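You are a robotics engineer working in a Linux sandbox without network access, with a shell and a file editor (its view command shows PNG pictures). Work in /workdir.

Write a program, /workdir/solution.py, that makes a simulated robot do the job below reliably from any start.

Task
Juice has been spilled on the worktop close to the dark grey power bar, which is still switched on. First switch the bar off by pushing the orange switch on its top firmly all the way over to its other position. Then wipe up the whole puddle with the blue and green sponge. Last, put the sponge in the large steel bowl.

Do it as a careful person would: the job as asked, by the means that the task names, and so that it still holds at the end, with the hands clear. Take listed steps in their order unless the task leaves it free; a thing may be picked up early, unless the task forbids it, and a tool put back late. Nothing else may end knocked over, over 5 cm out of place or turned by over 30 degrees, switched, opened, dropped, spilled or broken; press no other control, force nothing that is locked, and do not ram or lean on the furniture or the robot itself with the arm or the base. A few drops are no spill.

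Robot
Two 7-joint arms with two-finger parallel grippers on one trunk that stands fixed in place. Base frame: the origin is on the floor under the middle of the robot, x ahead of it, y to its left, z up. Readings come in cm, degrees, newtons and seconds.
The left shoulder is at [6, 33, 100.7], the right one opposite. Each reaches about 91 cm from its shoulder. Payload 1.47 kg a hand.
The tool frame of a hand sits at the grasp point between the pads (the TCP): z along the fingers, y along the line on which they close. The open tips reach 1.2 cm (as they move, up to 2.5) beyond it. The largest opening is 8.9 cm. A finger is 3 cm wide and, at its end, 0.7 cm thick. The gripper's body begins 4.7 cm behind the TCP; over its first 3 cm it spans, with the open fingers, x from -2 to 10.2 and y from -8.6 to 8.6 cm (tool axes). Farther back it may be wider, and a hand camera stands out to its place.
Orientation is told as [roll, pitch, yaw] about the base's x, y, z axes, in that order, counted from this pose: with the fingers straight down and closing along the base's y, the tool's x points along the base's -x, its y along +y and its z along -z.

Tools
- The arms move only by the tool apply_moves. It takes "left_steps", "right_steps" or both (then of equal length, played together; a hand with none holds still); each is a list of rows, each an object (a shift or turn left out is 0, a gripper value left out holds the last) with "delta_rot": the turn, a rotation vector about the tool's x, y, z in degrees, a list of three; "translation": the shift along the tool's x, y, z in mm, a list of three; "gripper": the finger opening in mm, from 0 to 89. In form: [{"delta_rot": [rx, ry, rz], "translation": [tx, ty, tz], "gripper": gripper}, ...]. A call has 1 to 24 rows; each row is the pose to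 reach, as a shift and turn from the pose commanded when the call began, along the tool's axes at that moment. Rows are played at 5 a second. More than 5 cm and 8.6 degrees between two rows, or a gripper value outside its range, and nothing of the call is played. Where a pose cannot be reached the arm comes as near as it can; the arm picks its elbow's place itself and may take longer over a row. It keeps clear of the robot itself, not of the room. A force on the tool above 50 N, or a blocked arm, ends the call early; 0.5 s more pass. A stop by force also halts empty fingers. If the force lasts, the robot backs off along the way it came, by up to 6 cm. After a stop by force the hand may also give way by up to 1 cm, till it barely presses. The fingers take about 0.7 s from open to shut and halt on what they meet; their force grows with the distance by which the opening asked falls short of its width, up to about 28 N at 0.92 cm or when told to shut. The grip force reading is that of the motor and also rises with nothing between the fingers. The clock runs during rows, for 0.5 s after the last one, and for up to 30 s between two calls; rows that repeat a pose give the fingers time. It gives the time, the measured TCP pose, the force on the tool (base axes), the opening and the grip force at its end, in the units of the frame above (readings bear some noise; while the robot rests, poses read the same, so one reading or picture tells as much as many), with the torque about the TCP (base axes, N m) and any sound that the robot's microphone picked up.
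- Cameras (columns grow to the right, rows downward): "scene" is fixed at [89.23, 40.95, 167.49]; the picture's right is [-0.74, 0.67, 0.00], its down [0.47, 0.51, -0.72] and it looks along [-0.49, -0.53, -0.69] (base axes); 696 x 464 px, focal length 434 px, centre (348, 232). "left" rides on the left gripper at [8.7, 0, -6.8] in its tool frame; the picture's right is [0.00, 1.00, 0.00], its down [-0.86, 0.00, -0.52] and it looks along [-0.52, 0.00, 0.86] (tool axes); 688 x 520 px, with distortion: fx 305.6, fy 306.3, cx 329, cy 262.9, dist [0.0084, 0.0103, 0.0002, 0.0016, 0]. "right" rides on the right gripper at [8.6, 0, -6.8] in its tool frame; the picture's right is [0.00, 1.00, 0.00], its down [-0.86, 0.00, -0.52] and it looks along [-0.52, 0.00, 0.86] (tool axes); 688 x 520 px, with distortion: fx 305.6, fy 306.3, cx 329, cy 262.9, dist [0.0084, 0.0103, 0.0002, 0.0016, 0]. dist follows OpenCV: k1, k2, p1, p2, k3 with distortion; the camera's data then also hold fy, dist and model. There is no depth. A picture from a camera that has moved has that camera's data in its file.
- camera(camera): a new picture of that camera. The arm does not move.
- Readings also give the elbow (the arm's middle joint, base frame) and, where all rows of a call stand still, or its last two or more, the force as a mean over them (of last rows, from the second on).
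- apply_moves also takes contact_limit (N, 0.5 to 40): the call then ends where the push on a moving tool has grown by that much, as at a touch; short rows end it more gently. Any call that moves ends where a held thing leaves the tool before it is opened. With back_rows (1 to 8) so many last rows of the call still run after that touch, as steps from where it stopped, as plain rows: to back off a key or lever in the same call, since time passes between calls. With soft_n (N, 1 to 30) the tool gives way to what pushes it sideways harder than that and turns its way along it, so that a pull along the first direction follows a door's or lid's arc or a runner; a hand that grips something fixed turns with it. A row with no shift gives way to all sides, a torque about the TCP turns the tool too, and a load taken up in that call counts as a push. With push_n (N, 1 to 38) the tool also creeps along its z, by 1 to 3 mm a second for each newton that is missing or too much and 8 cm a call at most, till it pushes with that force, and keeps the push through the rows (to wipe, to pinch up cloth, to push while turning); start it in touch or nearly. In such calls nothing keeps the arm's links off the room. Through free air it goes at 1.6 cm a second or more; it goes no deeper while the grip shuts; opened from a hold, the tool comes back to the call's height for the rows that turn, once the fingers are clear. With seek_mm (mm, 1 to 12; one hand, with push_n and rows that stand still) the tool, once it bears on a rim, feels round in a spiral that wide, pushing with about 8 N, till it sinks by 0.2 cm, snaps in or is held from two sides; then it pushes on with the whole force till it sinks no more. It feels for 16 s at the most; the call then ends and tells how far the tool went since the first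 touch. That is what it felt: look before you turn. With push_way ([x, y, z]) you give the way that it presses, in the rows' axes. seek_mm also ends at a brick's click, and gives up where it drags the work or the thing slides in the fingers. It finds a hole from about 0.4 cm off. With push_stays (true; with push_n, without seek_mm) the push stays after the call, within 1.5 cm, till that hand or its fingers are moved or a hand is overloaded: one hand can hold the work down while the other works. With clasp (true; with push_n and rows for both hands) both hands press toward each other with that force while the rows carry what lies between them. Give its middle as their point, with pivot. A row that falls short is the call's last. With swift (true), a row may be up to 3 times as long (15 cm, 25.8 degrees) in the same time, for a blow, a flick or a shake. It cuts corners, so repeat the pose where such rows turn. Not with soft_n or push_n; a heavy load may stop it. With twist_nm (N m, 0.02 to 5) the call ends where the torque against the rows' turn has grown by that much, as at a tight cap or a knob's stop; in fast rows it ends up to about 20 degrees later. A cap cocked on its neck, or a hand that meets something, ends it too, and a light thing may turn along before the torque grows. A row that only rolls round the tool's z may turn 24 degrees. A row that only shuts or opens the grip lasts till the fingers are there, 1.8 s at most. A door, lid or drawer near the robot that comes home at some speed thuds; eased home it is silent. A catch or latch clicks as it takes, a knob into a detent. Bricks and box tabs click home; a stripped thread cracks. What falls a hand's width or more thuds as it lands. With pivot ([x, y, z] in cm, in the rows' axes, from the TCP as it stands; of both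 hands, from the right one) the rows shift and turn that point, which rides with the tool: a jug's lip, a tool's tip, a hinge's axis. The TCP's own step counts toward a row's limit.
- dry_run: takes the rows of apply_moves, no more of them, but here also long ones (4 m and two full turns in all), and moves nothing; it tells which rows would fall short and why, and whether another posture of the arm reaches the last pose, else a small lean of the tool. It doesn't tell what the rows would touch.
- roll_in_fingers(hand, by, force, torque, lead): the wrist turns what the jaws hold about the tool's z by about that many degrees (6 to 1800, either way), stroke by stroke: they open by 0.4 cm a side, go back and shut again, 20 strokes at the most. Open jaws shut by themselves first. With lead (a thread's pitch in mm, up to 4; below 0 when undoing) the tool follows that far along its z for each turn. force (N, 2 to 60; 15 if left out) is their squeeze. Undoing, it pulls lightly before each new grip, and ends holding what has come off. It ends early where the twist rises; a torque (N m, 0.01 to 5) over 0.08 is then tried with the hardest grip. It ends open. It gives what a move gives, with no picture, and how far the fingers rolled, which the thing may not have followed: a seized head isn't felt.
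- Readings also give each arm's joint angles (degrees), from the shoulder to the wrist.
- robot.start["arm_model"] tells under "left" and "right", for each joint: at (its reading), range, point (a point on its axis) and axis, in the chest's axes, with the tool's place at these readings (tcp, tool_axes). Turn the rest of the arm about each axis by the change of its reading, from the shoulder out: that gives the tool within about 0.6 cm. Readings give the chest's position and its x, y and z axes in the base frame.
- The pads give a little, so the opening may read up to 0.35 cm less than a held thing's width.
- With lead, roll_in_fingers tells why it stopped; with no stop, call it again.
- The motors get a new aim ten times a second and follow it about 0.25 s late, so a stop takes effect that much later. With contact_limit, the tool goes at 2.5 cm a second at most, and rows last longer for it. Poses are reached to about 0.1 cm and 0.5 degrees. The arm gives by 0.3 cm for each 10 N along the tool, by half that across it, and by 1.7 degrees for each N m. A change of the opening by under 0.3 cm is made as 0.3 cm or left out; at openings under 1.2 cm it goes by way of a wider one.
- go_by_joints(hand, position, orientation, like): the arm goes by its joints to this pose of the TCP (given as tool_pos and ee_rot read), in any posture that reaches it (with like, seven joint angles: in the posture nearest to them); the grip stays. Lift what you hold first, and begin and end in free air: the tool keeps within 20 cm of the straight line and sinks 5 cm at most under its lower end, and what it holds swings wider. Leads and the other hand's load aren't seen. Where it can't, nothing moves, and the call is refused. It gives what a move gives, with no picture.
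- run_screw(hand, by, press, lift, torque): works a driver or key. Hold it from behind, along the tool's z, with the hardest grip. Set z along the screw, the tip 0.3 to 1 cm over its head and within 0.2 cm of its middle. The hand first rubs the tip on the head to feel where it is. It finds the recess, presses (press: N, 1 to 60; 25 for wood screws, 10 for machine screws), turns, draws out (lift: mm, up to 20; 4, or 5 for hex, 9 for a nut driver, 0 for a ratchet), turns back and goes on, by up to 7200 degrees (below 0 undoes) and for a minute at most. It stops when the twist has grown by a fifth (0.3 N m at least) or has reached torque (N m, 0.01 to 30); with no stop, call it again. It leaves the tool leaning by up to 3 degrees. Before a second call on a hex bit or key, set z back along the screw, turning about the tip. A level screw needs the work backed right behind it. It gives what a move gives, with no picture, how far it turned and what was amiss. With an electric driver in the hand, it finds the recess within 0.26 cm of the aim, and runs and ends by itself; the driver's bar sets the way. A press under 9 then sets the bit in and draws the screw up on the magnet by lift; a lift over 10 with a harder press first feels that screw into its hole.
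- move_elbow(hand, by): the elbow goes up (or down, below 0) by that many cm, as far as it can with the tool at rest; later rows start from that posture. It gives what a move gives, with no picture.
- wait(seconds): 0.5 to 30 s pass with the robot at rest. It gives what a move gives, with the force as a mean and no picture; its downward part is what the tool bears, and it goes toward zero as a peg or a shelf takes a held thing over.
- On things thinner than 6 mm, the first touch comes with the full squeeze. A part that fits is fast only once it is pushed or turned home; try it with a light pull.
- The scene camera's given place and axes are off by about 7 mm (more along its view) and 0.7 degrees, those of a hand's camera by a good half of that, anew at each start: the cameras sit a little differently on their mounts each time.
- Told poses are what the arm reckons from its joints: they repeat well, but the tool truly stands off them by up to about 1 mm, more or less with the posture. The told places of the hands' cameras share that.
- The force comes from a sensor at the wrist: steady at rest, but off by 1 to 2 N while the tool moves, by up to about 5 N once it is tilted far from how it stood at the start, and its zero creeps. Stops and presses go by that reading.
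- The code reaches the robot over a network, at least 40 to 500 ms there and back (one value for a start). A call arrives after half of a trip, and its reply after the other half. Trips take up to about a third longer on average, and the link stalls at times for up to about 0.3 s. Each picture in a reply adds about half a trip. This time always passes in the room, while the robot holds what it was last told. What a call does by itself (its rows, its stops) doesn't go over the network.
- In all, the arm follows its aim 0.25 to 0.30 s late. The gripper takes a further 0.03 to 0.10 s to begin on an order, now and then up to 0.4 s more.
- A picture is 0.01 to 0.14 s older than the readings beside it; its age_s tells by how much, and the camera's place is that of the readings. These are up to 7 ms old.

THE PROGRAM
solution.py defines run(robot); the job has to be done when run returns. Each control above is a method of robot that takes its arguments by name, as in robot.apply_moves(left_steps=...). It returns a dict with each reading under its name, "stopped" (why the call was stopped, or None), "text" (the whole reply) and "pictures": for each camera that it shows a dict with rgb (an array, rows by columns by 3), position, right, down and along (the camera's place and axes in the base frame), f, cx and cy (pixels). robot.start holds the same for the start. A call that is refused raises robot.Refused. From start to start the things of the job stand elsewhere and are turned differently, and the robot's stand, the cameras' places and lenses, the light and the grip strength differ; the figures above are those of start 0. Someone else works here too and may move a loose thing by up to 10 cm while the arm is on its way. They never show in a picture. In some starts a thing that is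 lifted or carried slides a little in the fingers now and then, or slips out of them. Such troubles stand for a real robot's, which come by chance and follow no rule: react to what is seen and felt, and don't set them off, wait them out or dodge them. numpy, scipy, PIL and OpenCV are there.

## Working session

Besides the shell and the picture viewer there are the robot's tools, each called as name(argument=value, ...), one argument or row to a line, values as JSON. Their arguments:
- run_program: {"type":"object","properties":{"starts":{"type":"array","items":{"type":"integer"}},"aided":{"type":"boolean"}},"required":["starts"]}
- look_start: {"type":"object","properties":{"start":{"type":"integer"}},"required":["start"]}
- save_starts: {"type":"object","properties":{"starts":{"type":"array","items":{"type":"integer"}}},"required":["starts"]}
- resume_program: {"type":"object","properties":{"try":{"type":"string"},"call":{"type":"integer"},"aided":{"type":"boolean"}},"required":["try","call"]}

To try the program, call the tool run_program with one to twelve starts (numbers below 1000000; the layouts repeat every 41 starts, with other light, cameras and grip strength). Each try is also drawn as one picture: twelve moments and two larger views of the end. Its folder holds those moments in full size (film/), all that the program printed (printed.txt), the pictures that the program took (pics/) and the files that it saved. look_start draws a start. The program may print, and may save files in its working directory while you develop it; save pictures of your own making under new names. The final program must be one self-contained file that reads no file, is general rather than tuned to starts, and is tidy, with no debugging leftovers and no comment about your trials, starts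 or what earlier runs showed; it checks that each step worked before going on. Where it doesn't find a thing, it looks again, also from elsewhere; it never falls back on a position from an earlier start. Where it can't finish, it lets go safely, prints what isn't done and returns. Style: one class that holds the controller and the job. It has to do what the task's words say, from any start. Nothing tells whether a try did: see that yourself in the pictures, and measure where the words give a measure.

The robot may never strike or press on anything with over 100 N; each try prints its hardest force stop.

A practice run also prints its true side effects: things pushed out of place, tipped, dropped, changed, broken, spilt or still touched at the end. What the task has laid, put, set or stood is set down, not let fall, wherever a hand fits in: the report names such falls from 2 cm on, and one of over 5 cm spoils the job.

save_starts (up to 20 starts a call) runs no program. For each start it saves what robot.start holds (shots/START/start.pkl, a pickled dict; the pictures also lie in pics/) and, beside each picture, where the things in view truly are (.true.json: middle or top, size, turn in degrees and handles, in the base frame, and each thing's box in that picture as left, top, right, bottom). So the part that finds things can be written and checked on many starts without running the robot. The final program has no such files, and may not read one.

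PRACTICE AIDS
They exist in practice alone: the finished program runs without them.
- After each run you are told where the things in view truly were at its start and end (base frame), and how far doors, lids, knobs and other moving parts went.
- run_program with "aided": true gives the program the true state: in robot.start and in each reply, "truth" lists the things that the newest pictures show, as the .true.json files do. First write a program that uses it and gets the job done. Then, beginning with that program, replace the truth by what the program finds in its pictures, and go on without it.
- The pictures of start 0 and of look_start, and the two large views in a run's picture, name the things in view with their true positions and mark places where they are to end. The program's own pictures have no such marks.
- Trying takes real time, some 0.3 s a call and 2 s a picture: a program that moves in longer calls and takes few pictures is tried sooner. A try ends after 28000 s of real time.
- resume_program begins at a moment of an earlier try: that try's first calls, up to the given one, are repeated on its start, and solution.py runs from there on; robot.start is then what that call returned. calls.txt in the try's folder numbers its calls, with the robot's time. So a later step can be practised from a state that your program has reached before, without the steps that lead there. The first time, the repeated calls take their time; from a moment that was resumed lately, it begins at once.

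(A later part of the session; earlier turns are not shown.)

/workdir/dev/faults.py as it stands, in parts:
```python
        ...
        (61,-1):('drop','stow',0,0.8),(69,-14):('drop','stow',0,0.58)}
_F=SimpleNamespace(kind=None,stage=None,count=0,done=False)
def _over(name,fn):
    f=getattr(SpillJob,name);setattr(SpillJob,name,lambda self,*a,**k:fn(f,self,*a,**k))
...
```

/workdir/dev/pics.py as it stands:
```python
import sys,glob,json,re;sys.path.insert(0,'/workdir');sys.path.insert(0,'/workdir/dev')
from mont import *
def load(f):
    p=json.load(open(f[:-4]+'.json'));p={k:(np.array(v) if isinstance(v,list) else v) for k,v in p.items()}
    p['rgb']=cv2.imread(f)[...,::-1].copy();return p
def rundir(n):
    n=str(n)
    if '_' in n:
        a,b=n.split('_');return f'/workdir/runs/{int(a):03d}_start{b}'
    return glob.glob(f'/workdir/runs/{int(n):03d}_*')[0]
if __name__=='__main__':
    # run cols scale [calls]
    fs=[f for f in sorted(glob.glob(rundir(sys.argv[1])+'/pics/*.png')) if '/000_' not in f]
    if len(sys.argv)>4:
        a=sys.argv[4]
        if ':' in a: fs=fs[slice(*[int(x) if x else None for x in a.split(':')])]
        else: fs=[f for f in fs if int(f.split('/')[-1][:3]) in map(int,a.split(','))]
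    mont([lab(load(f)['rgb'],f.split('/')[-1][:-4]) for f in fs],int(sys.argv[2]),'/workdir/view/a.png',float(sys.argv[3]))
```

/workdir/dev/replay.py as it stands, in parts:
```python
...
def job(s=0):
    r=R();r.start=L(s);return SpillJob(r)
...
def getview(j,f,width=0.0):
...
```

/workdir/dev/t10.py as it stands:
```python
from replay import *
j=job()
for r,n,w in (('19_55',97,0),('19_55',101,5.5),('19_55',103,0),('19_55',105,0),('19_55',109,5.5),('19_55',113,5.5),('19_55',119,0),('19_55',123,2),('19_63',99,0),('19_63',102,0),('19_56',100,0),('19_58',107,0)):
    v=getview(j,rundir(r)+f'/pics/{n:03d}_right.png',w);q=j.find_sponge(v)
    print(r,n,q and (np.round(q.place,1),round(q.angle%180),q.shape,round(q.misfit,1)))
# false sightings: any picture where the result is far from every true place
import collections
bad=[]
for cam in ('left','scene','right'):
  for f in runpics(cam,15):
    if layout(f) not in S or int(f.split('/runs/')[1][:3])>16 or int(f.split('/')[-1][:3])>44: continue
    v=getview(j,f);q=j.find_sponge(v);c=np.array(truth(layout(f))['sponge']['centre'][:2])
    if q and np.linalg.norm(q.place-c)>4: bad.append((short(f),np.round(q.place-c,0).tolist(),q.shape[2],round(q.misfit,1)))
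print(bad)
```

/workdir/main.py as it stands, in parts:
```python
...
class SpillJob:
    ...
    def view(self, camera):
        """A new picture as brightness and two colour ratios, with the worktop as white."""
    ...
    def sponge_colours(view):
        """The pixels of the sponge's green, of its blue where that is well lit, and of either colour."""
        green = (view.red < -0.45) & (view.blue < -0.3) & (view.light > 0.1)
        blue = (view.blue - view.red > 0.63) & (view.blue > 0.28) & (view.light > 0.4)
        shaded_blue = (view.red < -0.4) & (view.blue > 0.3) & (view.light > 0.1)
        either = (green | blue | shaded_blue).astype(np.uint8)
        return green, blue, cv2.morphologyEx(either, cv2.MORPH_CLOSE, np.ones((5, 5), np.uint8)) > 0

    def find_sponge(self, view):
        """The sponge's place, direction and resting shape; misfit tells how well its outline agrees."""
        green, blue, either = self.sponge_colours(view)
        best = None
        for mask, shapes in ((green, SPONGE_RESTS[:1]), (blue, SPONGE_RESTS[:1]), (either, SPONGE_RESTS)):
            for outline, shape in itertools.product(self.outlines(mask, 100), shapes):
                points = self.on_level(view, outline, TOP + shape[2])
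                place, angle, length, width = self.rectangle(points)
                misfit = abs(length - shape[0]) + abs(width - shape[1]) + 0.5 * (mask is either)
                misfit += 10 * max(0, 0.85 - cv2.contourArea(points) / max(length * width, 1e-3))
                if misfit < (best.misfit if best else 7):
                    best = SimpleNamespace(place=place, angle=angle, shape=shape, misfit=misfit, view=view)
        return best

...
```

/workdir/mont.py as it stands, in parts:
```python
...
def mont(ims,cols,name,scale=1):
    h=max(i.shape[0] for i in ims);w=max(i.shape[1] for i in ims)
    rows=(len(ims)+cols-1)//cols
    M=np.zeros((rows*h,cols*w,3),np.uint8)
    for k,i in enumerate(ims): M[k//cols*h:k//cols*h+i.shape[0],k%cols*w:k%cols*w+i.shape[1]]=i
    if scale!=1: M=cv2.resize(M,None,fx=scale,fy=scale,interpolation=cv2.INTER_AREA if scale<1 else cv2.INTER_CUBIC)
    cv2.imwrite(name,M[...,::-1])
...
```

```bash
cd /workdir && cat > dev/t8.py <<'EOF'
from replay import *
j=job();out=[]
for r,n in (('15_42',34),('15_46',28),('15_46',30)):
    f=rundir(r)+f'/pics/{n:03d}_left.png';v=getview(j,f,0);g,b,e=j.sponge_colours(v)
    im=v.rgb.copy();im[e]=(255,0,0);im[b]=(0,80,255);im[g]=(0,255,0);out.append(im)
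    m=e&~g;m[:,300:]=0;print([np.round(np.percentile(a[m],[10,50,90]),2) for a in (v.red,v.blue,v.light)] if m.any() else '')
mont(out,3,'/workdir/view/a.png',0.7)
EOF
python dev/t8.py
```

```text
[array([-0.48, -0.4 , -0.34]), array([0.28, 0.31, 0.35]), array([0.24, 0.31, 0.42])]
[array([-0.43, -0.38, -0.35]), array([0.27, 0.29, 0.3 ]), array([0.36, 0.43, 0.45])]
[array([-0.75, -0.39, -0.35]), array([0.27, 0.29, 0.41]), array([0.25, 0.42, 0.44])]
```

View /workdir/view/a.png

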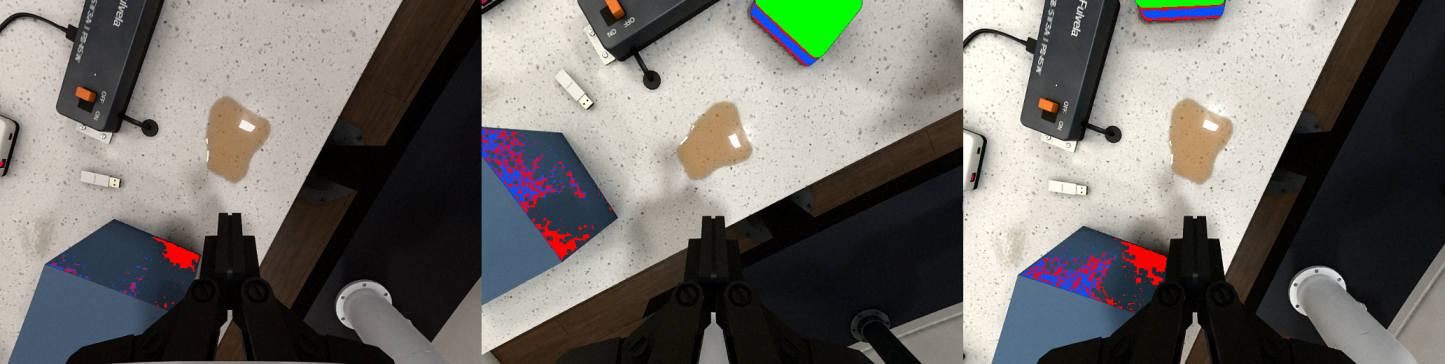

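```bash
cd /workdir && python - <<'EOF'
s=open('main.py').read()
def rep(a,b,n=1):
    global s
    assert s.count(a)==n,(s.count(a),a)
    s=s.replace(a,b)
rep('(view.blue - view.red > 0.63) & (view.blue > 0.28) & (view.light > 0.4)','(view.red < -0.25) & (view.blue > 0.32) & (view.light > 0.4)')
rep('''                misfit = abs(length - shape[0]) + abs(width - shape[1]) + 0.5 * (mask is either)
                misfit += 10 * max(0, 0.85 - cv2.contourArea(points) / max(length * width, 1e-3))
''','''                misfit = abs(length - shape[0]) + abs(width - shape[1])
                misfit += 10 * max(0, 0.85 - cv2.contourArea(points) / max(length * width, 1e-3))
                if mask is not green:       # other things are blue too
                    misfit = 1.5 * misfit + 0.4
''')
open('main.py','w').write(s)
f=open('dev/faults.py').read()
a=f.index('_TABLE=');b=f.index('_F=Simple')
f=f[:a]+'''_TABLE={(49,-8):('drop','stow',0,0.72),(55,2):('drop','stow',0,0.66),(47,5):('drop','stow',0,0.75),(50,-2):('drop','stow',0,0.7),
        (47,-8):('drop','stow',0,0.72),(46,0):('drop','stow',0,0.62),(43,-7):('drop','stow',0,0.65),(42,-2):('loose',),
        (61,-1):('drop','stow',0,0.8),(69,-14):('drop','stow',0,0.66)}
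'''+f[b:]
f+='''
def _wp(f,self):
    r=f(self)
    if _F.kind[0]=='loose' and not _F.done: _F.done=True;self.grasp.force*=2.5
    return r
_over('wipe',_wp)
'''
open('dev/faults.py','w').write(f)
EOF
python dev/t10.py; cat main.py dev/trace.py dev/faults.py > solution.py; python -c "import solution"; rm -f trace.txt
```

```text
19_55 97 (array([ 51.2, -25.2]), 16, (9.5, 6.5, 3.2), 0.6)
19_55 101 (array([ 51.5, -25.3]), 16, (9.5, 6.5, 3.2), 1.3)
19_55 103 (array([ 51.3, -25.1]), 16, (9.5, 6.5, 3.2), 0.9)
19_55 105 (array([ 51.4, -25.2]), 16, (9.5, 6.5, 3.2), 0.9)
19_55 109 (array([ 51.1, -25.2]), 15, (9.5, 6.5, 3.2), 1.0)
19_55 113 (array([ 51.4, -25.1]), 16, (9.5, 6.5, 3.2), 0.9)
19_55 119 (array([ 51.3, -25.1]), 16, (9.5, 6.5, 3.2), 1.0)
19_55 123 (array([ 51.2, -25.2]), 15, (9.5, 6.5, 3.2), 1.0)
19_63 99 (array([ 61.3, -27.5]), 18, (9.5, 6.5, 3.2), 1.4)
19_63 102 (array([ 61.5, -27.5]), 17, (9.5, 6.5, 3.2), 1.1)
19_56 100 (array([ 54.3, -39.9]), 170, (9.5, 6.5, 3.2), 0.2)
19_58 107 (array([ 57.3, -20.2]), 45, (9.5, 6.5, 3.2), 1.0)
[('015_46/030_left', [-3.0, 7.0], 9.5, 3.4), ('016_54/031_left', [-3.0, 5.0], 9.5, 3.9), ('016_55/033_left', [-3.0, 6.0], 9.5, 5.5), ('016_63/033_left', [-2.0, 5.0], 9.5, 4.6)]
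```

run_program(
  starts=[51,52,53,55,56,58,59,60,63,62],
  aided=true,
)

```text
start 51: the program ran to its end; ended at 199 s after 120 calls; force stops 0; side effects: none; picture: runs/021_start51/film.png
truly, at the start (base frame, cm): power bar switch middle [65.3, 15.3, 93.9], slid to 1.0 (shut 0.0, open 1.0); sponge middle [48.9, -7.9, 91.6]; steel mixing bowl middle [54.7, -30.6, 96.2], turned 174.0 degrees; cards drawer middle [53.5, 32.7, 97.5], slid to 0.0 (shut 0.0, open 10.0); headers drawer middle [53.5, 32.7, 92.0], slid to 0.0 (shut 0.0, open 10.0); boards drawer middle [53.5, 41.0, 97.5], slid to 0.0 (shut 0.0, open 10.0); parts chest middle [53.0, 41.0, 95.6], turned 90.0 degrees; system master stick middle [62.6, 23.7, 90.4], turned 102.0 degrees; heat sinks drawer middle [53.5, 41.0, 92.0], slid to 0.0 (shut 0.0, open 10.0)
truly, at the end (base frame, cm): power bar switch middle [65.3, 14.3, 93.9], slid to -0.0 (shut 0.0, open 1.0); sponge middle [55.3, -29.9, 92.2]; steel mixing bowl middle [54.7, -30.6, 96.2], turned 174.0 degrees; boards drawer middle [53.5, 41.0, 97.5], slid to 0.0 (shut 0.0, open 10.0); cards drawer middle [53.5, 32.7, 97.5], slid to 0.0 (shut 0.0, open 10.0); parts chest middle [53.0, 41.0, 95.6], turned 90.0 degrees; cells drawer middle [53.5, 49.3, 97.5], slid to 0.0 (shut 0.0, open 10.0); heat sinks drawer middle [53.5, 41.0, 92.0], slid to 0.0 (shut 0.0, open 10.0); headers drawer middle [53.5, 32.7, 92.0], slid to 0.0 (shut 0.0, open 10.0); system master stick middle [62.6, 23.7, 90.4], turned 102.0 degrees; small monitor middle [70.7, -56.6, 95.0], turned 93.0 degrees; fan rotor middle [73.4, 58.3, 96.0], turned to -0.0 degrees (shut -10000000.0, open 10000000.0); fume fan middle [74.0, 58.0, 95.3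], turned 65.0 degrees; cell charger middle [80.0, 34.5, 91.1], turned 90.0 degrees; pin header middle [79.2, -45.7, 90.3], turned 96.0 degrees; socket header middle [79.4, -46.8, 90.3], turned 96.0 degrees
truly, parts that move: power bar switch slides from 0 (shut) to 10 (open) mm: 10 at the start, -0 to 10 on the way, -0 at the end; cards drawer slides from 0 (shut) to 100 (open) mm: 0 at the start, 0 to 0 on the way, 0 at the end; headers drawer slides from 0 (shut) to 100 (open) mm: 0 at the start, 0 to 0 on the way, 0 at the end; boards drawer slides from 0 (shut) to 100 (open) mm: 0 at the start, 0 to 0 on the way, 0 at the end; heat sinks drawer slides from 0 (shut) to 100 (open) mm: 0 at the start, 0 to 0 on the way, 0 at the end; cells drawer slides from 0 (shut) to 100 (open) mm: 0 at the start, 0 to 0 on the way, 0 at the end; write button slides from 0 (shut) to 1 (open) mm: -0 at the start, -0 to -0 on the way, -0 at the end; back charger bay spring slides from 0 (shut) to 2 (open) mm: -0 at the start, -0 to -0 on the way, -0 at the end
FAULT ('drop', 'stow', 0, 0.72)
sponge [48.7 -8.1] 8 (9.5, 6.5, 3.2) 0.4 true ([48.9, -7.9, 91.6], 93.2)
DROP at [ 52.6 -20.6 108.9   0.9  24. ]
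sponge [ 53.1 -28.9] 173 (9.5, 6.5, 3.2) 1.5 true ([53.2, -28.5, 93.0], 95.6)
sponge [ 53.8 -30.5] 173 (9.5, 6.5, 3.2) 0.5 true ([54.1, -30.3, 92.0], 93.8)
lowered True [ 54.9 -30.   94.1   3.4   7.7] 93.70787810642047
sponge [ 55.1 -30.1] 5 (9.5, 6.5, 3.2) 0.7 true ([55.3, -29.9, 92.2], 94.0)
The job is done.

start 52: the program ran to its end; ended at 147 s after 98 calls; force stops 0; side effects: sponge was let fall 3 cm into its place; picture: runs/021_start52/film.png
truly, at the start (base frame, cm): power bar switch middle [65.3, 15.3, 93.9], slid to 1.0 (shut 0.0, open 1.0); sponge middle [54.7, 2.1, 91.6]; steel mixing bowl middle [50.5, -28.3, 96.2], turned 11.0 degrees; parts chest middle [53.0, 41.0, 95.6], turned 90.0 degrees
truly, at the end (base frame, cm): power bar switch middle [65.3, 14.3, 93.9], slid to 0.0 (shut 0.0, open 1.0); sponge middle [49.7, -15.9, 104.1]; steel mixing bowl middle [50.5, -28.3, 96.2], turned 11.0 degrees; boards drawer middle [53.5, 41.0, 97.5], slid to 0.0 (shut 0.0, open 10.0); cards drawer middle [53.5, 32.7, 97.5], slid to 0.0 (shut 0.0, open 10.0); parts chest middle [53.0, 41.0, 95.6], turned 90.0 degrees; system master stick middle [62.6, 23.8, 90.4], turned 102.0 degrees; small monitor middle [70.7, -56.6, 95.0], turned 93.0 degrees; monitor stand middle [70.1, -57.2, 93.4], turned 93.0 degrees; pin header middle [79.2, -43.3, 90.3], turned 96.0 degrees; socket header middle [79.5, -46.8, 90.3], turned 96.0 degrees
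truly, parts that move: power bar switch slides from 0 (shut) to 10 (open) mm: 10 at the start, -0 to 10 on the way, 0 at the end; cards drawer slides from 0 (shut) to 100 (open) mm: 0 at the start, 0 to 0 on the way, 0 at the end; headers drawer slides from 0 (shut) to 100 (open) mm: 0 at the start, 0 to 0 on the way, 0 at the end; write button slides from 0 (shut) to 1 (open) mm: -0 at the start, -0 to -0 on the way, -0 at the end; boards drawer slides from 0 (shut) to 100 (open) mm: 0 at the start, 0 to 0 on the way, 0 at the end; heat sinks drawer slides from 0 (shut) to 100 (open) mm: 0 at the start, 0 to 0 on the way, 0 at the end; back charger bay spring slides from 0 (shut) to 2 (open) mm: -0 at the start, -0 to -0 on the way, -0 at the end; front charger bay spring slides from 0 (shut) to 2 (open) mm: -0 at the start, -0 to -0 on the way, -0 at the end
FAULT ('drop', 'stow', 0, 0.66)
sponge [54.8  2.4] 5 (9.5, 6.5, 3.2) 0.4 true ([54.7, 2.1, 91.6], 93.2)
DROP at [ 49.8 -15.8 108.7  26.6   8. ]
Stopped: the sponge was not found
Not done: put the sponge in the bowl

start 53: the program ran to its end; ended at 172 s after 122 calls; force stops 0; side effects: none; picture: runs/021_start53/film.png
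truly, at the start (base frame, cm): power bar switch middle [65.3, 20.3, 93.9], slid to 1.0 (shut 0.0, open 1.0); sponge middle [47.0, 4.9, 91.6]; steel mixing bowl middle [54.1, -26.5, 96.2], turned -172.0 degrees
truly, at the end (base frame, cm): power bar switch middle [65.3, 19.3, 93.9], slid to 0.0 (shut 0.0, open 1.0); sponge middle [54.2, -26.0, 92.0]; steel mixing bowl middle [54.1, -26.5, 96.2], turned -172.0 degrees; cards drawer middle [53.5, 37.7, 97.5], slid to 0.0 (shut 0.0, open 10.0); boards drawer middle [53.5, 46.0, 97.5], slid to 0.0 (shut 0.0, open 10.0); parts chest middle [53.0, 46.0, 95.6], turned 90.0 degrees; cells drawer middle [53.5, 54.3, 97.5], slid to 0.0 (shut 0.0, open 10.0); headers drawer middle [53.5, 37.7, 92.0], slid to 0.0 (shut 0.0, open 10.0); heat sinks drawer middle [53.5, 46.0, 92.0], slid to 0.0 (shut 0.0, open 10.0); sticks drawer middle [53.5, 54.3, 92.0], slid to 0.0 (shut 0.0, open 10.0); system master stick middle [62.6, 28.7, 90.4], turned 102.0 degrees; small monitor middle [70.7, -51.6, 95.0], turned 93.0 degrees; fan rotor middle [73.4, 63.3, 96.0], turned to -0.0 degrees (shut -10000000.0, open 10000000.0); black wide plug middle [69.3, 14.0, 91.2], turned 90.0 degrees; card writer middle [78.5, 30.0, 91.0], turned 90.0 degrees; fume fan middle [74.0, 63.0, 95.3], turned 65.0 degrees
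truly, parts that move: power bar switch slides from 0 (shut) to 10 (open) mm: 10 at the start, -0 to 10 on the way, 0 at the end; cards drawer slides from 0 (shut) to 100 (open) mm: 0 at the start, 0 to 0 on the way, 0 at the end; headers drawer slides from 0 (shut) to 100 (open) mm: 0 at the start, 0 to 0 on the way, 0 at the end; boards drawer slides from 0 (shut) to 100 (open) mm: 0 at the start, 0 to 0 on the way, 0 at the end; heat sinks drawer slides from 0 (shut) to 100 (open) mm: 0 at the start, 0 to 0 on the way, 0 at the end; cells drawer slides from 0 (shut) to 100 (open) mm: 0 at the start, 0 to 0 on the way, 0 at the end; sticks drawer slides from 0 (shut) to 100 (open) mm: 0 at the start, 0 to 0 on the way, 0 at the end; write button slides from 0 (shut) to 1 (open) mm: -0 at the start, -0 to -0 on the way, -0 at the end
FAULT ('drop', 'stow', 0, 0.75)
sponge [47.   5.4] 150 (9.5, 6.5, 3.2) 0.8 true ([47.0, 4.9, 91.6], 93.2)
DROP at [ 52.9 -18.6 108.8  19.5  16. ]
sponge [ 55.3 -26.3] 50 (9.5, 6.5, 3.2) 0.9 true ([55.0, -26.7, 92.1], 94.0)
sponge [ 53.9 -25.9] 54 (9.5, 6.5, 3.2) 0.9 true ([53.6, -26.4, 92.0], 93.6)
lowered True [ 54.5 -25.8  94.2  38.1   8.1] 93.70787810642047
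sponge [ 54.5 -25.5] 39 (9.5, 6.5, 3.2) 0.8 true ([54.2, -26.0, 92.0], 93.7)
The job is done.

start 55: the program ran to its end; ended at 150 s after 109 calls; force stops 0; side effects: none; picture: runs/021_start55/film.png
truly, at the start (base frame, cm): power bar switch middle [60.3, 15.3, 93.9], slid to 1.0 (shut 0.0, open 1.0); sponge middle [50.3, -1.9, 91.6]; steel mixing bowl middle [51.1, -25.0, 96.2], turned -1.0 degrees; cards drawer middle [48.5, 32.7, 97.5], slid to 0.0 (shut 0.0, open 10.0); white wide plug middle [64.3, 3.0, 91.2], turned 90.0 degrees; memory card middle [51.7, 31.1, 96.1], turned 85.0 degrees; memory card middle [51.7, 34.3, 96.1], turned 89.0 degrees; boards drawer middle [48.5, 41.0, 97.5], slid to 0.0 (shut 0.0, open 10.0); black wide plug middle [64.3, 9.0, 91.2], turned 90.0 degrees; headers drawer middle [48.5, 32.7, 92.0], slid to 0.0 (shut 0.0, open 10.0)
truly, at the end (base frame, cm): power bar switch middle [60.3, 14.3, 93.9], slid to 0.0 (shut 0.0, open 1.0); sponge middle [51.8, -25.3, 92.1]; steel mixing bowl middle [51.1, -25.0, 96.2], turned -1.0 degrees; boards drawer middle [48.5, 41.0, 97.5], slid to 0.0 (shut 0.0, open 10.0); cards drawer middle [48.5, 32.7, 97.5], slid to 0.0 (shut 0.0, open 10.0); parts chest middle [48.0, 41.0, 95.6], turned 90.0 degrees; red controller board middle [50.1, 39.4, 96.2], turned 93.0 degrees; memory card middle [51.7, 34.3, 96.1], turned 89.0 degrees; memory card middle [51.7, 31.1, 96.1], turned 85.0 degrees; heat sinks drawer middle [48.5, 41.0, 92.0], slid to 0.0 (shut 0.0, open 10.0); headers drawer middle [48.5, 32.7, 92.0], slid to 0.0 (shut 0.0, open 10.0); heat sink middle [51.9, 39.4, 90.9], turned 90.0 degrees; pin header middle [50.3, 33.5, 90.8], turned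 91.0 degrees; socket header middle [50.3, 31.9, 90.8], turned 89.0 degrees; system master stick middle [57.6, 23.7, 90.4], turned 102.0 degrees; small monitor middle [65.7, -56.6, 95.0], turned 93.0 degrees
truly, parts that move: power bar switch slides from 0 (shut) to 10 (open) mm: 10 at the start, -0 to 10 on the way, 0 at the end; cards drawer slides from 0 (shut) to 100 (open) mm: 0 at the start, 0 to 0 on the way, 0 at the end; boards drawer slides from 0 (shut) to 100 (open) mm: 0 at the start, 0 to 0 on the way, 0 at the end; headers drawer slides from 0 (shut) to 100 (open) mm: 0 at the start, 0 to 0 on the way, 0 at the end; write button slides from 0 (shut) to 1 (open) mm: -0 at the start, -0 to -0 on the way, -0 at the end; back charger bay spring slides from 0 (shut) to 2 (open) mm: -0 at the start, -0 to -0 on the way, -0 at the end; heat sinks drawer slides from 0 (shut) to 100 (open) mm: 0 at the start, 0 to 0 on the way, 0 at the end; monitor standby button slides from 0 (shut) to 1 (open) mm: -0 at the start, -0 to -0 on the way, -0 at the end
FAULT ('drop', 'stow', 0, 0.7)
sponge [50.2 -1.6] 48 (9.5, 6.5, 3.2) 0.1 true ([50.3, -1.9, 91.6], 93.2)
DROP at [ 49.4 -15.7 108.7  26.1   8. ]
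sponge [ 51.2 -24.3] 9 (9.5, 6.5, 3.2) 0.8 true ([51.1, -24.7, 92.0], 93.6)
lowered True [ 51.9 -25.3  94.3 -20.    7.9] 93.70787810642047
sponge [ 51.9 -24.9] 159 (9.5, 6.5, 3.2) 1.1 true ([51.8, -25.3, 92.1], 93.9)
The job is done.

start 56: the program ran to its end; ended at 200 s after 122 calls; force stops 0; side effects: none; picture: runs/021_start56/film.png
truly, at the start (base frame, cm): power bar switch middle [70.3, 15.3, 93.9], slid to 1.0 (shut 0.0, open 1.0); sponge middle [47.0, -8.4, 91.6]; steel mixing bowl middle [54.8, -41.2, 96.2], turned 170.0 degrees
truly, at the end (base frame, cm): power bar switch middle [70.3, 14.3, 93.9], slid to -0.0 (shut 0.0, open 1.0); sponge middle [54.2, -40.7, 92.1]; steel mixing bowl middle [54.8, -41.2, 96.2], turned 170.0 degrees; parts chest middle [58.0, 41.0, 95.6], turned 90.0 degrees; cards drawer middle [58.5, 32.7, 97.5], slid to 0.0 (shut 0.0, open 10.0); memory card middle [61.7, 34.3, 96.1], turned 89.0 degrees; memory card middle [61.7, 31.1, 96.1], turned 85.0 degrees; headers drawer middle [58.5, 32.7, 92.0], slid to 0.0 (shut 0.0, open 10.0); pin header middle [60.3, 30.3, 90.8], turned 87.0 degrees; system master stick middle [67.6, 23.7, 90.4], turned 102.0 degrees; small monitor middle [75.7, -56.6, 95.0], turned 93.0 degrees; monitor stand middle [75.1, -57.3, 93.4], turned 93.0 degrees
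truly, parts that move: power bar switch slides from 0 (shut) to 10 (open) mm: 10 at the start, -0 to 10 on the way, -0 at the end; cards drawer slides from 0 (shut) to 100 (open) mm: 0 at the start, 0 to 0 on the way, 0 at the end; headers drawer slides from 0 (shut) to 100 (open) mm: 0 at the start, 0 to 0 on the way, 0 at the end; write button slides from 0 (shut) to 1 (open) mm: -0 at the start, -0 to -0 on the way, -0 at the end; boards drawer slides from 0 (shut) to 100 (open) mm: 0 at the start, 0 to 0 on the way, 0 at the end; back charger bay spring slides from 0 (shut) to 2 (open) mm: -0 at the start, -0 to -0 on the way, -0 at the end; front charger bay spring slides from 0 (shut) to 2 (open) mm: -0 at the start, -0 to -0 on the way, -0 at the end; heat sinks drawer slides from 0 (shut) to 100 (open) mm: 0 at the start, 0 to 0 on the way, 0 at the end
FAULT ('drop', 'stow', 0, 0.72)
sponge [47.1 -8.1] 161 (9.5, 6.5, 3.2) 0.5 true ([47.0, -8.4, 91.6], 93.2)
DROP at [ 54.6 -23.5 108.8  15.3  12. ]
sponge [ 52.8 -24. ] 16 (9.5, 6.5, 3.2) 0.6 true ([52.6, -24.2, 91.6], 93.2)
sponge [ 46.8 -18.3] 15 (9.5, 6.5, 3.2) 0.6 true ([46.7, -18.5, 91.6], 93.2)
lowered True [ 54.3 -40.8  94.1 -39.4   8. ] 93.70787810642047
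sponge [ 54.3 -40.6] 140 (9.5, 6.5, 3.2) 0.2 true ([54.2, -40.7, 92.1], 93.8)
The job is done.

start 58: the program ran to its end; ended at 191 s after 109 calls; force stops 0; side effects: sponge was dropped, not set down; sponge was let fall 9 cm into its place; picture: runs/021_start58/film.png
truly, at the start (base frame, cm): power bar switch middle [65.3, 15.3, 93.9], slid to 1.0 (shut 0.0, open 1.0); sponge middle [46.5, -0.4, 91.6]; steel mixing bowl middle [58.0, -26.0, 96.2], turned -90.0 degrees
truly, at the end (base frame, cm): power bar switch middle [65.3, 14.3, 93.9], slid to 0.0 (shut 0.0, open 1.0); sponge middle [58.8, -27.2, 92.5]; steel mixing bowl middle [58.0, -26.0, 96.2], turned -90.0 degrees; parts chest middle [53.0, 41.0, 95.6], turned 90.0 degrees; system master stick middle [62.6, 23.8, 90.4], turned 102.0 degrees; small monitor middle [70.7, -56.6, 95.0], turned 93.0 degrees; monitor stand middle [70.1, -57.2, 93.4], turned 93.0 degrees; pin header middle [79.2, -43.3, 90.3], turned 96.0 degrees; socket header middle [79.5, -46.8, 90.3], turned 96.0 degrees
truly, parts that move: power bar switch slides from 0 (shut) to 10 (open) mm: 10 at the start, -0 to 10 on the way, 0 at the end; cards drawer slides from 0 (shut) to 100 (open) mm: 0 at the start, 0 to 0 on the way, 0 at the end; headers drawer slides from 0 (shut) to 100 (open) mm: 0 at the start, 0 to 0 on the way, 0 at the end; boards drawer slides from 0 (shut) to 100 (open) mm: 0 at the start, 0 to 0 on the way, 0 at the end; write button slides from 0 (shut) to 1 (open) mm: -0 at the start, -0 to -0 on the way, -0 at the end; heat sinks drawer slides from 0 (shut) to 100 (open) mm: 0 at the start, 0 to 0 on the way, 0 at the end; back charger bay spring slides from 0 (shut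) to 2 (open) mm: -0 at the start, -0 to -0 on the way, -0 at the end; front charger bay spring slides from 0 (shut) to 2 (open) mm: -0 at the start, -0 to -0 on the way, -0 at the end
FAULT ('drop', 'stow', 0, 0.62)
sponge [46.5 -0.9] 145 (9.5, 6.5, 3.2) 0.2 true ([46.5, -0.4, 91.6], 93.2)
DROP at [ 55.  -15.  108.7  26.7   8. ]
sponge [ 57.1 -26.7] 41 (9.5, 6.5, 3.2) 0.5 true ([57.4, -26.1, 92.0], 93.7)
lowered True [ 58.2 -27.1  94.3 -23.4   8.2] 93.70787810642047
sponge [ 58.6 -27.6] 156 (9.5, 6.5, 3.2) 0.9 true ([58.8, -27.2, 92.5], 94.6)
The job is done.

start 59: the program ran to its end; ended at 156 s after 109 calls; force stops 0; side effects: none; picture: runs/021_start59/film.png
truly, at the start (base frame, cm): power bar switch middle [65.3, 10.3, 93.9], slid to 1.0 (shut 0.0, open 1.0); sponge middle [43.1, -6.6, 91.6]; steel mixing bowl middle [52.6, -34.3, 96.2], turned -22.0 degrees; cards drawer middle [53.5, 27.7, 97.5], slid to 0.0 (shut 0.0, open 10.0)
truly, at the end (base frame, cm): power bar switch middle [65.3, 9.3, 93.9], slid to -0.0 (shut 0.0, open 1.0); sponge middle [53.0, -33.7, 92.1]; steel mixing bowl middle [52.6, -34.3, 96.2], turned -22.0 degrees; parts chest middle [53.0, 36.0, 95.6], turned 90.0 degrees; cards drawer middle [53.5, 27.7, 97.5], slid to 0.0 (shut 0.0, open 10.0); memory card middle [56.7, 29.3, 96.1], turned 89.0 degrees; memory card middle [56.7, 26.1, 96.1], turned 85.0 degrees; headers drawer middle [53.5, 27.7, 92.0], slid to 0.0 (shut 0.0, open 10.0); system master stick middle [62.6, 18.7, 90.4], turned 102.0 degrees; small monitor middle [70.7, -61.6, 95.0], turned 93.0 degrees; monitor stand middle [70.1, -62.3, 93.4], turned 93.0 degrees
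truly, parts that move: power bar switch slides from 0 (shut) to 10 (open) mm: 10 at the start, -0 to 10 on the way, -0 at the end; cards drawer slides from 0 (shut) to 100 (open) mm: 0 at the start, 0 to 0 on the way, 0 at the end; headers drawer slides from 0 (shut) to 100 (open) mm: 0 at the start, 0 to 0 on the way, 0 at the end; write button slides from 0 (shut) to 1 (open) mm: -0 at the start, -0 to -0 on the way, -0 at the end; boards drawer slides from 0 (shut) to 100 (open) mm: 0 at the start, 0 to 0 on the way, 0 at the end; heat sinks drawer slides from 0 (shut) to 100 (open) mm: 0 at the start, 0 to 0 on the way, 0 at the end; back charger bay spring slides from 0 (shut) to 2 (open) mm: -0 at the start, -0 to -0 on the way, -0 at the end; front charger bay spring slides from 0 (shut) to 2 (open) mm: -0 at the start, -0 to -0 on the way, -0 at the end
FAULT ('drop', 'stow', 0, 0.65)
sponge [42.6 -6.4] 13 (9.5, 6.5, 3.2) 0.4 true ([43.1, -6.6, 91.6], 93.2)
DROP at [ 51.2 -22.6 108.7  18.9   8. ]
sponge [ 52.8 -34.9] 40 (9.5, 6.5, 3.2) 0.8 true ([53.0, -35.4, 92.1], 94.0)
lowered True [ 53.2 -33.6  94.2  29.1   8. ] 93.70787810642047
sponge [ 52.8 -33.2] 29 (9.5, 6.5, 3.2) 0.5 true ([53.0, -33.7, 92.1], 93.9)
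The job is done.

start 60: the program ran to its end; ended at 202 s after 111 calls; force stops 0; side effects: none; picture: runs/021_start60/film.png
truly, at the start (base frame, cm): power bar switch middle [65.3, 15.3, 93.9], slid to 1.0 (shut 0.0, open 1.0); sponge middle [42.2, -1.7, 91.6]; steel mixing bowl middle [52.2, -29.6, 96.2], turned 117.0 degrees
truly, at the end (base frame, cm): power bar switch middle [65.3, 14.3, 93.9], slid to -0.0 (shut 0.0, open 1.0); sponge middle [52.5, -29.8, 92.0]; steel mixing bowl middle [52.2, -29.6, 96.2], turned 117.0 degrees; boards drawer middle [53.5, 41.0, 97.5], slid to 0.0 (shut 0.0, open 10.0); cards drawer middle [53.5, 32.7, 97.5], slid to 0.0 (shut 0.0, open 10.0); parts chest middle [53.0, 41.0, 95.6], turned 90.0 degrees; memory card middle [56.7, 34.3, 96.1], turned 89.0 degrees; heat sinks drawer middle [53.5, 41.0, 92.0], slid to 0.0 (shut 0.0, open 10.0); headers drawer middle [53.5, 32.7, 92.0], slid to 0.0 (shut 0.0, open 10.0); system master stick middle [62.6, 23.8, 90.4], turned 102.0 degrees; small monitor middle [70.7, -56.6, 95.0], turned 93.0 degrees; monitor stand middle [70.1, -57.2, 93.4], turned 93.0 degrees; pin header middle [79.2, -43.3, 90.3], turned 96.0 degrees; socket header middle [79.5, -46.8, 90.3], turned 96.0 degrees
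truly, parts that move: power bar switch slides from 0 (shut) to 10 (open) mm: 10 at the start, -0 to 10 on the way, -0 at the end; cards drawer slides from 0 (shut) to 100 (open) mm: 0 at the start, 0 to 0 on the way, 0 at the end; headers drawer slides from 0 (shut) to 100 (open) mm: 0 at the start, 0 to 0 on the way, 0 at the end; boards drawer slides from 0 (shut) to 100 (open) mm: 0 at the start, 0 to 0 on the way, 0 at the end; heat sinks drawer slides from 0 (shut) to 100 (open) mm: 0 at the start, 0 to 0 on the way, 0 at the end; write button slides from 0 (shut) to 1 (open) mm: -0 at the start, -0 to -0 on the way, -0 at the end; back charger bay spring slides from 0 (shut) to 2 (open) mm: -0 at the start, -0 to -0 on the way, -0 at the end; front charger bay spring slides from 0 (shut) to 2 (open) mm: -0 at the start, -0 to -0 on the way, -0 at the end
FAULT ('loose',)
sponge [42.5 -1.9] 72 (9.5, 6.5, 3.2) 0.4 true ([42.2, -1.7, 91.6], 93.2)
lowered True [42.5 -1.7 93.8 71.7  8.2] 93.20787810642047
sponge [42.8 -2. ] 72 (9.5, 6.5, 3.2) 0.4 true ([42.5, -1.7, 91.6], 93.2)
lowered True [ 52.5 -29.7  94.1 -25.7   8.2] 93.70787810642047
sponge [ 52.5 -30.2] 154 (9.5, 6.5, 3.2) 0.1 true ([52.5, -29.8, 92.0], 93.6)
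The job is done.

start 63: the program ran to its end; ended at 175 s after 122 calls; force stops 0; side effects: none; picture: runs/021_start63/film.png
truly, at the start (base frame, cm): power bar switch middle [70.3, 15.3, 93.9], slid to 1.0 (shut 0.0, open 1.0); sponge middle [60.8, -0.6, 91.6]; steel mixing bowl middle [59.9, -24.9, 96.2], turned -176.0 degrees; boards drawer middle [58.5, 41.0, 97.5], slid to 0.0 (shut 0.0, open 10.0); parts chest middle [58.0, 41.0, 95.6], turned 90.0 degrees
truly, at the end (base frame, cm): power bar switch middle [70.3, 14.3, 93.9], slid to -0.0 (shut 0.0, open 1.0); sponge middle [60.2, -24.7, 92.0]; steel mixing bowl middle [59.9, -24.9, 96.2], turned -176.0 degrees; boards drawer middle [58.5, 41.0, 97.5], slid to 0.0 (shut 0.0, open 10.0); parts chest middle [58.0, 41.0, 95.6], turned 90.0 degrees; cards drawer middle [58.5, 32.7, 97.5], slid to 0.0 (shut 0.0, open 10.0); memory card middle [61.7, 31.1, 96.1], turned 85.0 degrees; headers drawer middle [58.5, 32.7, 92.0], slid to 0.0 (shut 0.0, open 10.0); system master stick middle [67.6, 23.7, 90.4], turned 102.0 degrees; small monitor middle [75.7, -56.6, 95.0], turned 93.0 degrees; monitor stand middle [75.1, -57.3, 93.4], turned 93.0 degrees
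truly, parts that move: power bar switch slides from 0 (shut) to 10 (open) mm: 10 at the start, -0 to 10 on the way, -0 at the end; boards drawer slides from 0 (shut) to 100 (open) mm: 0 at the start, 0 to 0 on the way, 0 at the end; cards drawer slides from 0 (shut) to 100 (open) mm: 0 at the start, 0 to 0 on the way, 0 at the end; headers drawer slides from 0 (shut) to 100 (open) mm: 0 at the start, 0 to 0 on the way, 0 at the end; write button slides from 0 (shut) to 1 (open) mm: -0 at the start, -0 to -0 on the way, -0 at the end; back charger bay spring slides from 0 (shut) to 2 (open) mm: -0 at the start, -0 to -0 on the way, -0 at the end; front charger bay spring slides from 0 (shut) to 2 (open) mm: -0 at the start, -0 to -0 on the way, -0 at the end; heat sinks drawer slides from 0 (shut) to 100 (open) mm: 0 at the start, 0 to 0 on the way, 0 at the end
FAULT ('drop', 'stow', 0, 0.8)
sponge [60.8 -0.4] 108 (9.5, 6.5, 3.2) 0.7 true ([60.8, -0.6, 91.6], 93.2)
DROP at [ 58.7 -19.3 108.8  16.8  16. ]
sponge [ 60.4 -27.8] 1 (9.5, 6.5, 3.2) 1.5 true ([60.4, -28.3, 93.1], 95.8)
sponge [ 59.5 -24.6] 9 (9.5, 6.5, 3.2) 1.3 true ([59.4, -24.9, 92.0], 93.6)
lowered True [ 60.2 -24.6  94.2 -20.8   7.9] 93.70787810642047
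sponge [ 60.3 -24.4] 159 (9.5, 6.5, 3.2) 1.0 true ([60.2, -24.7, 92.0], 93.6)
The job is done.

start 62: the program ran to its end; ended at 179 s after 124 calls; force stops 0; side effects: none; picture: runs/021_start62/film.png
truly, at the start (base frame, cm): power bar switch middle [70.3, 10.3, 93.9], slid to 1.0 (shut 0.0, open 1.0); sponge middle [69.4, -13.7, 91.6]; steel mixing bowl middle [54.4, -45.8, 96.2], turned 89.0 degrees; cards drawer middle [58.5, 27.7, 97.5], slid to 0.0 (shut 0.0, open 10.0); memory card middle [61.7, 26.1, 96.1], turned 85.0 degrees; memory card middle [61.7, 29.3, 96.1], turned 89.0 degrees; headers drawer middle [58.5, 27.7, 92.0], slid to 0.0 (shut 0.0, open 10.0); boards drawer middle [58.5, 36.0, 97.5], slid to 0.0 (shut 0.0, open 10.0); parts chest middle [58.0, 36.0, 95.6], turned 90.0 degrees; red controller board middle [60.1, 34.4, 96.2], turned 93.0 degrees; system master stick middle [67.6, 18.8, 90.4], turned 102.0 degrees; black controller board middle [60.1, 37.6, 96.2], turned 88.0 degrees
truly, at the end (base frame, cm): power bar switch middle [70.3, 9.3, 93.9], slid to -0.0 (shut 0.0, open 1.0); sponge middle [54.5, -44.9, 92.1]; steel mixing bowl middle [54.4, -45.8, 96.2], turned 89.0 degrees; boards drawer middle [58.5, 36.0, 97.5], slid to 0.0 (shut 0.0, open 10.0); parts chest middle [58.0, 36.0, 95.6], turned 90.0 degrees; black controller board middle [60.1, 37.6, 96.2], turned 88.0 degrees; red controller board middle [60.1, 34.4, 96.2], turned 93.0 degrees; cards drawer middle [58.5, 27.7, 97.5], slid to 0.0 (shut 0.0, open 10.0); heat sinks drawer middle [58.5, 36.0, 92.0], slid to 0.0 (shut 0.0, open 10.0); memory card middle [61.7, 29.3, 96.1], turned 89.0 degrees; memory card middle [61.7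, 26.1, 96.1], turned 85.0 degrees; headers drawer middle [58.5, 27.7, 92.0], slid to 0.0 (shut 0.0, open 10.0); heat sink middle [61.9, 34.4, 90.9], turned 90.0 degrees; system master stick middle [67.6, 18.8, 90.4], turned 102.0 degrees; small monitor middle [75.7, -61.6, 95.0], turned 93.0 degrees
truly, parts that move: power bar switch slides from 0 (shut) to 10 (open) mm: 10 at the start, -0 to 10 on the way, -0 at the end; cards drawer slides from 0 (shut) to 100 (open) mm: 0 at the start, 0 to 0 on the way, 0 at the end; headers drawer slides from 0 (shut) to 100 (open) mm: 0 at the start, 0 to 0 on the way, 0 at the end; boards drawer slides from 0 (shut) to 100 (open) mm: 0 at the start, 0 to 0 on the way, 0 at the end; heat sinks drawer slides from 0 (shut) to 100 (open) mm: 0 at the start, 0 to 0 on the way, 0 at the end; write button slides from 0 (shut) to 1 (open) mm: -0 at the start, -0 to -0 on the way, -0 at the end; back charger bay spring slides from 0 (shut) to 2 (open) mm: -0 at the start, -0 to -0 on the way, -0 at the end; front charger bay spring slides from 0 (shut) to 2 (open) mm: -0 at the start, -0 to -0 on the way, -0 at the end
FAULT ('drop', 'stow', 0, 0.66)
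sponge [ 69.1 -13.2] 177 (9.5, 6.5, 3.2) 0.7 true ([69.4, -13.7, 91.6], 93.2)
DROP at [ 54.3 -25.8 108.7   0.7   8. ]
sponge [ 53.6 -25.4] 1 (9.5, 6.5, 3.2) 0.7 true ([53.8, -25.9, 91.6], 93.2)
sponge [ 51.5 -21.7] 1 (9.5, 6.5, 3.2) 0.8 true ([51.7, -22.2, 91.6], 93.2)
lowered True [ 54.  -44.8  94.4 -13.7  24.2] 93.93109552002836
sponge [ 54.6 -44.4] 166 (9.5, 6.5, 3.2) 0.2 true ([54.5, -44.9, 92.1], 93.7)
The job is done.
```

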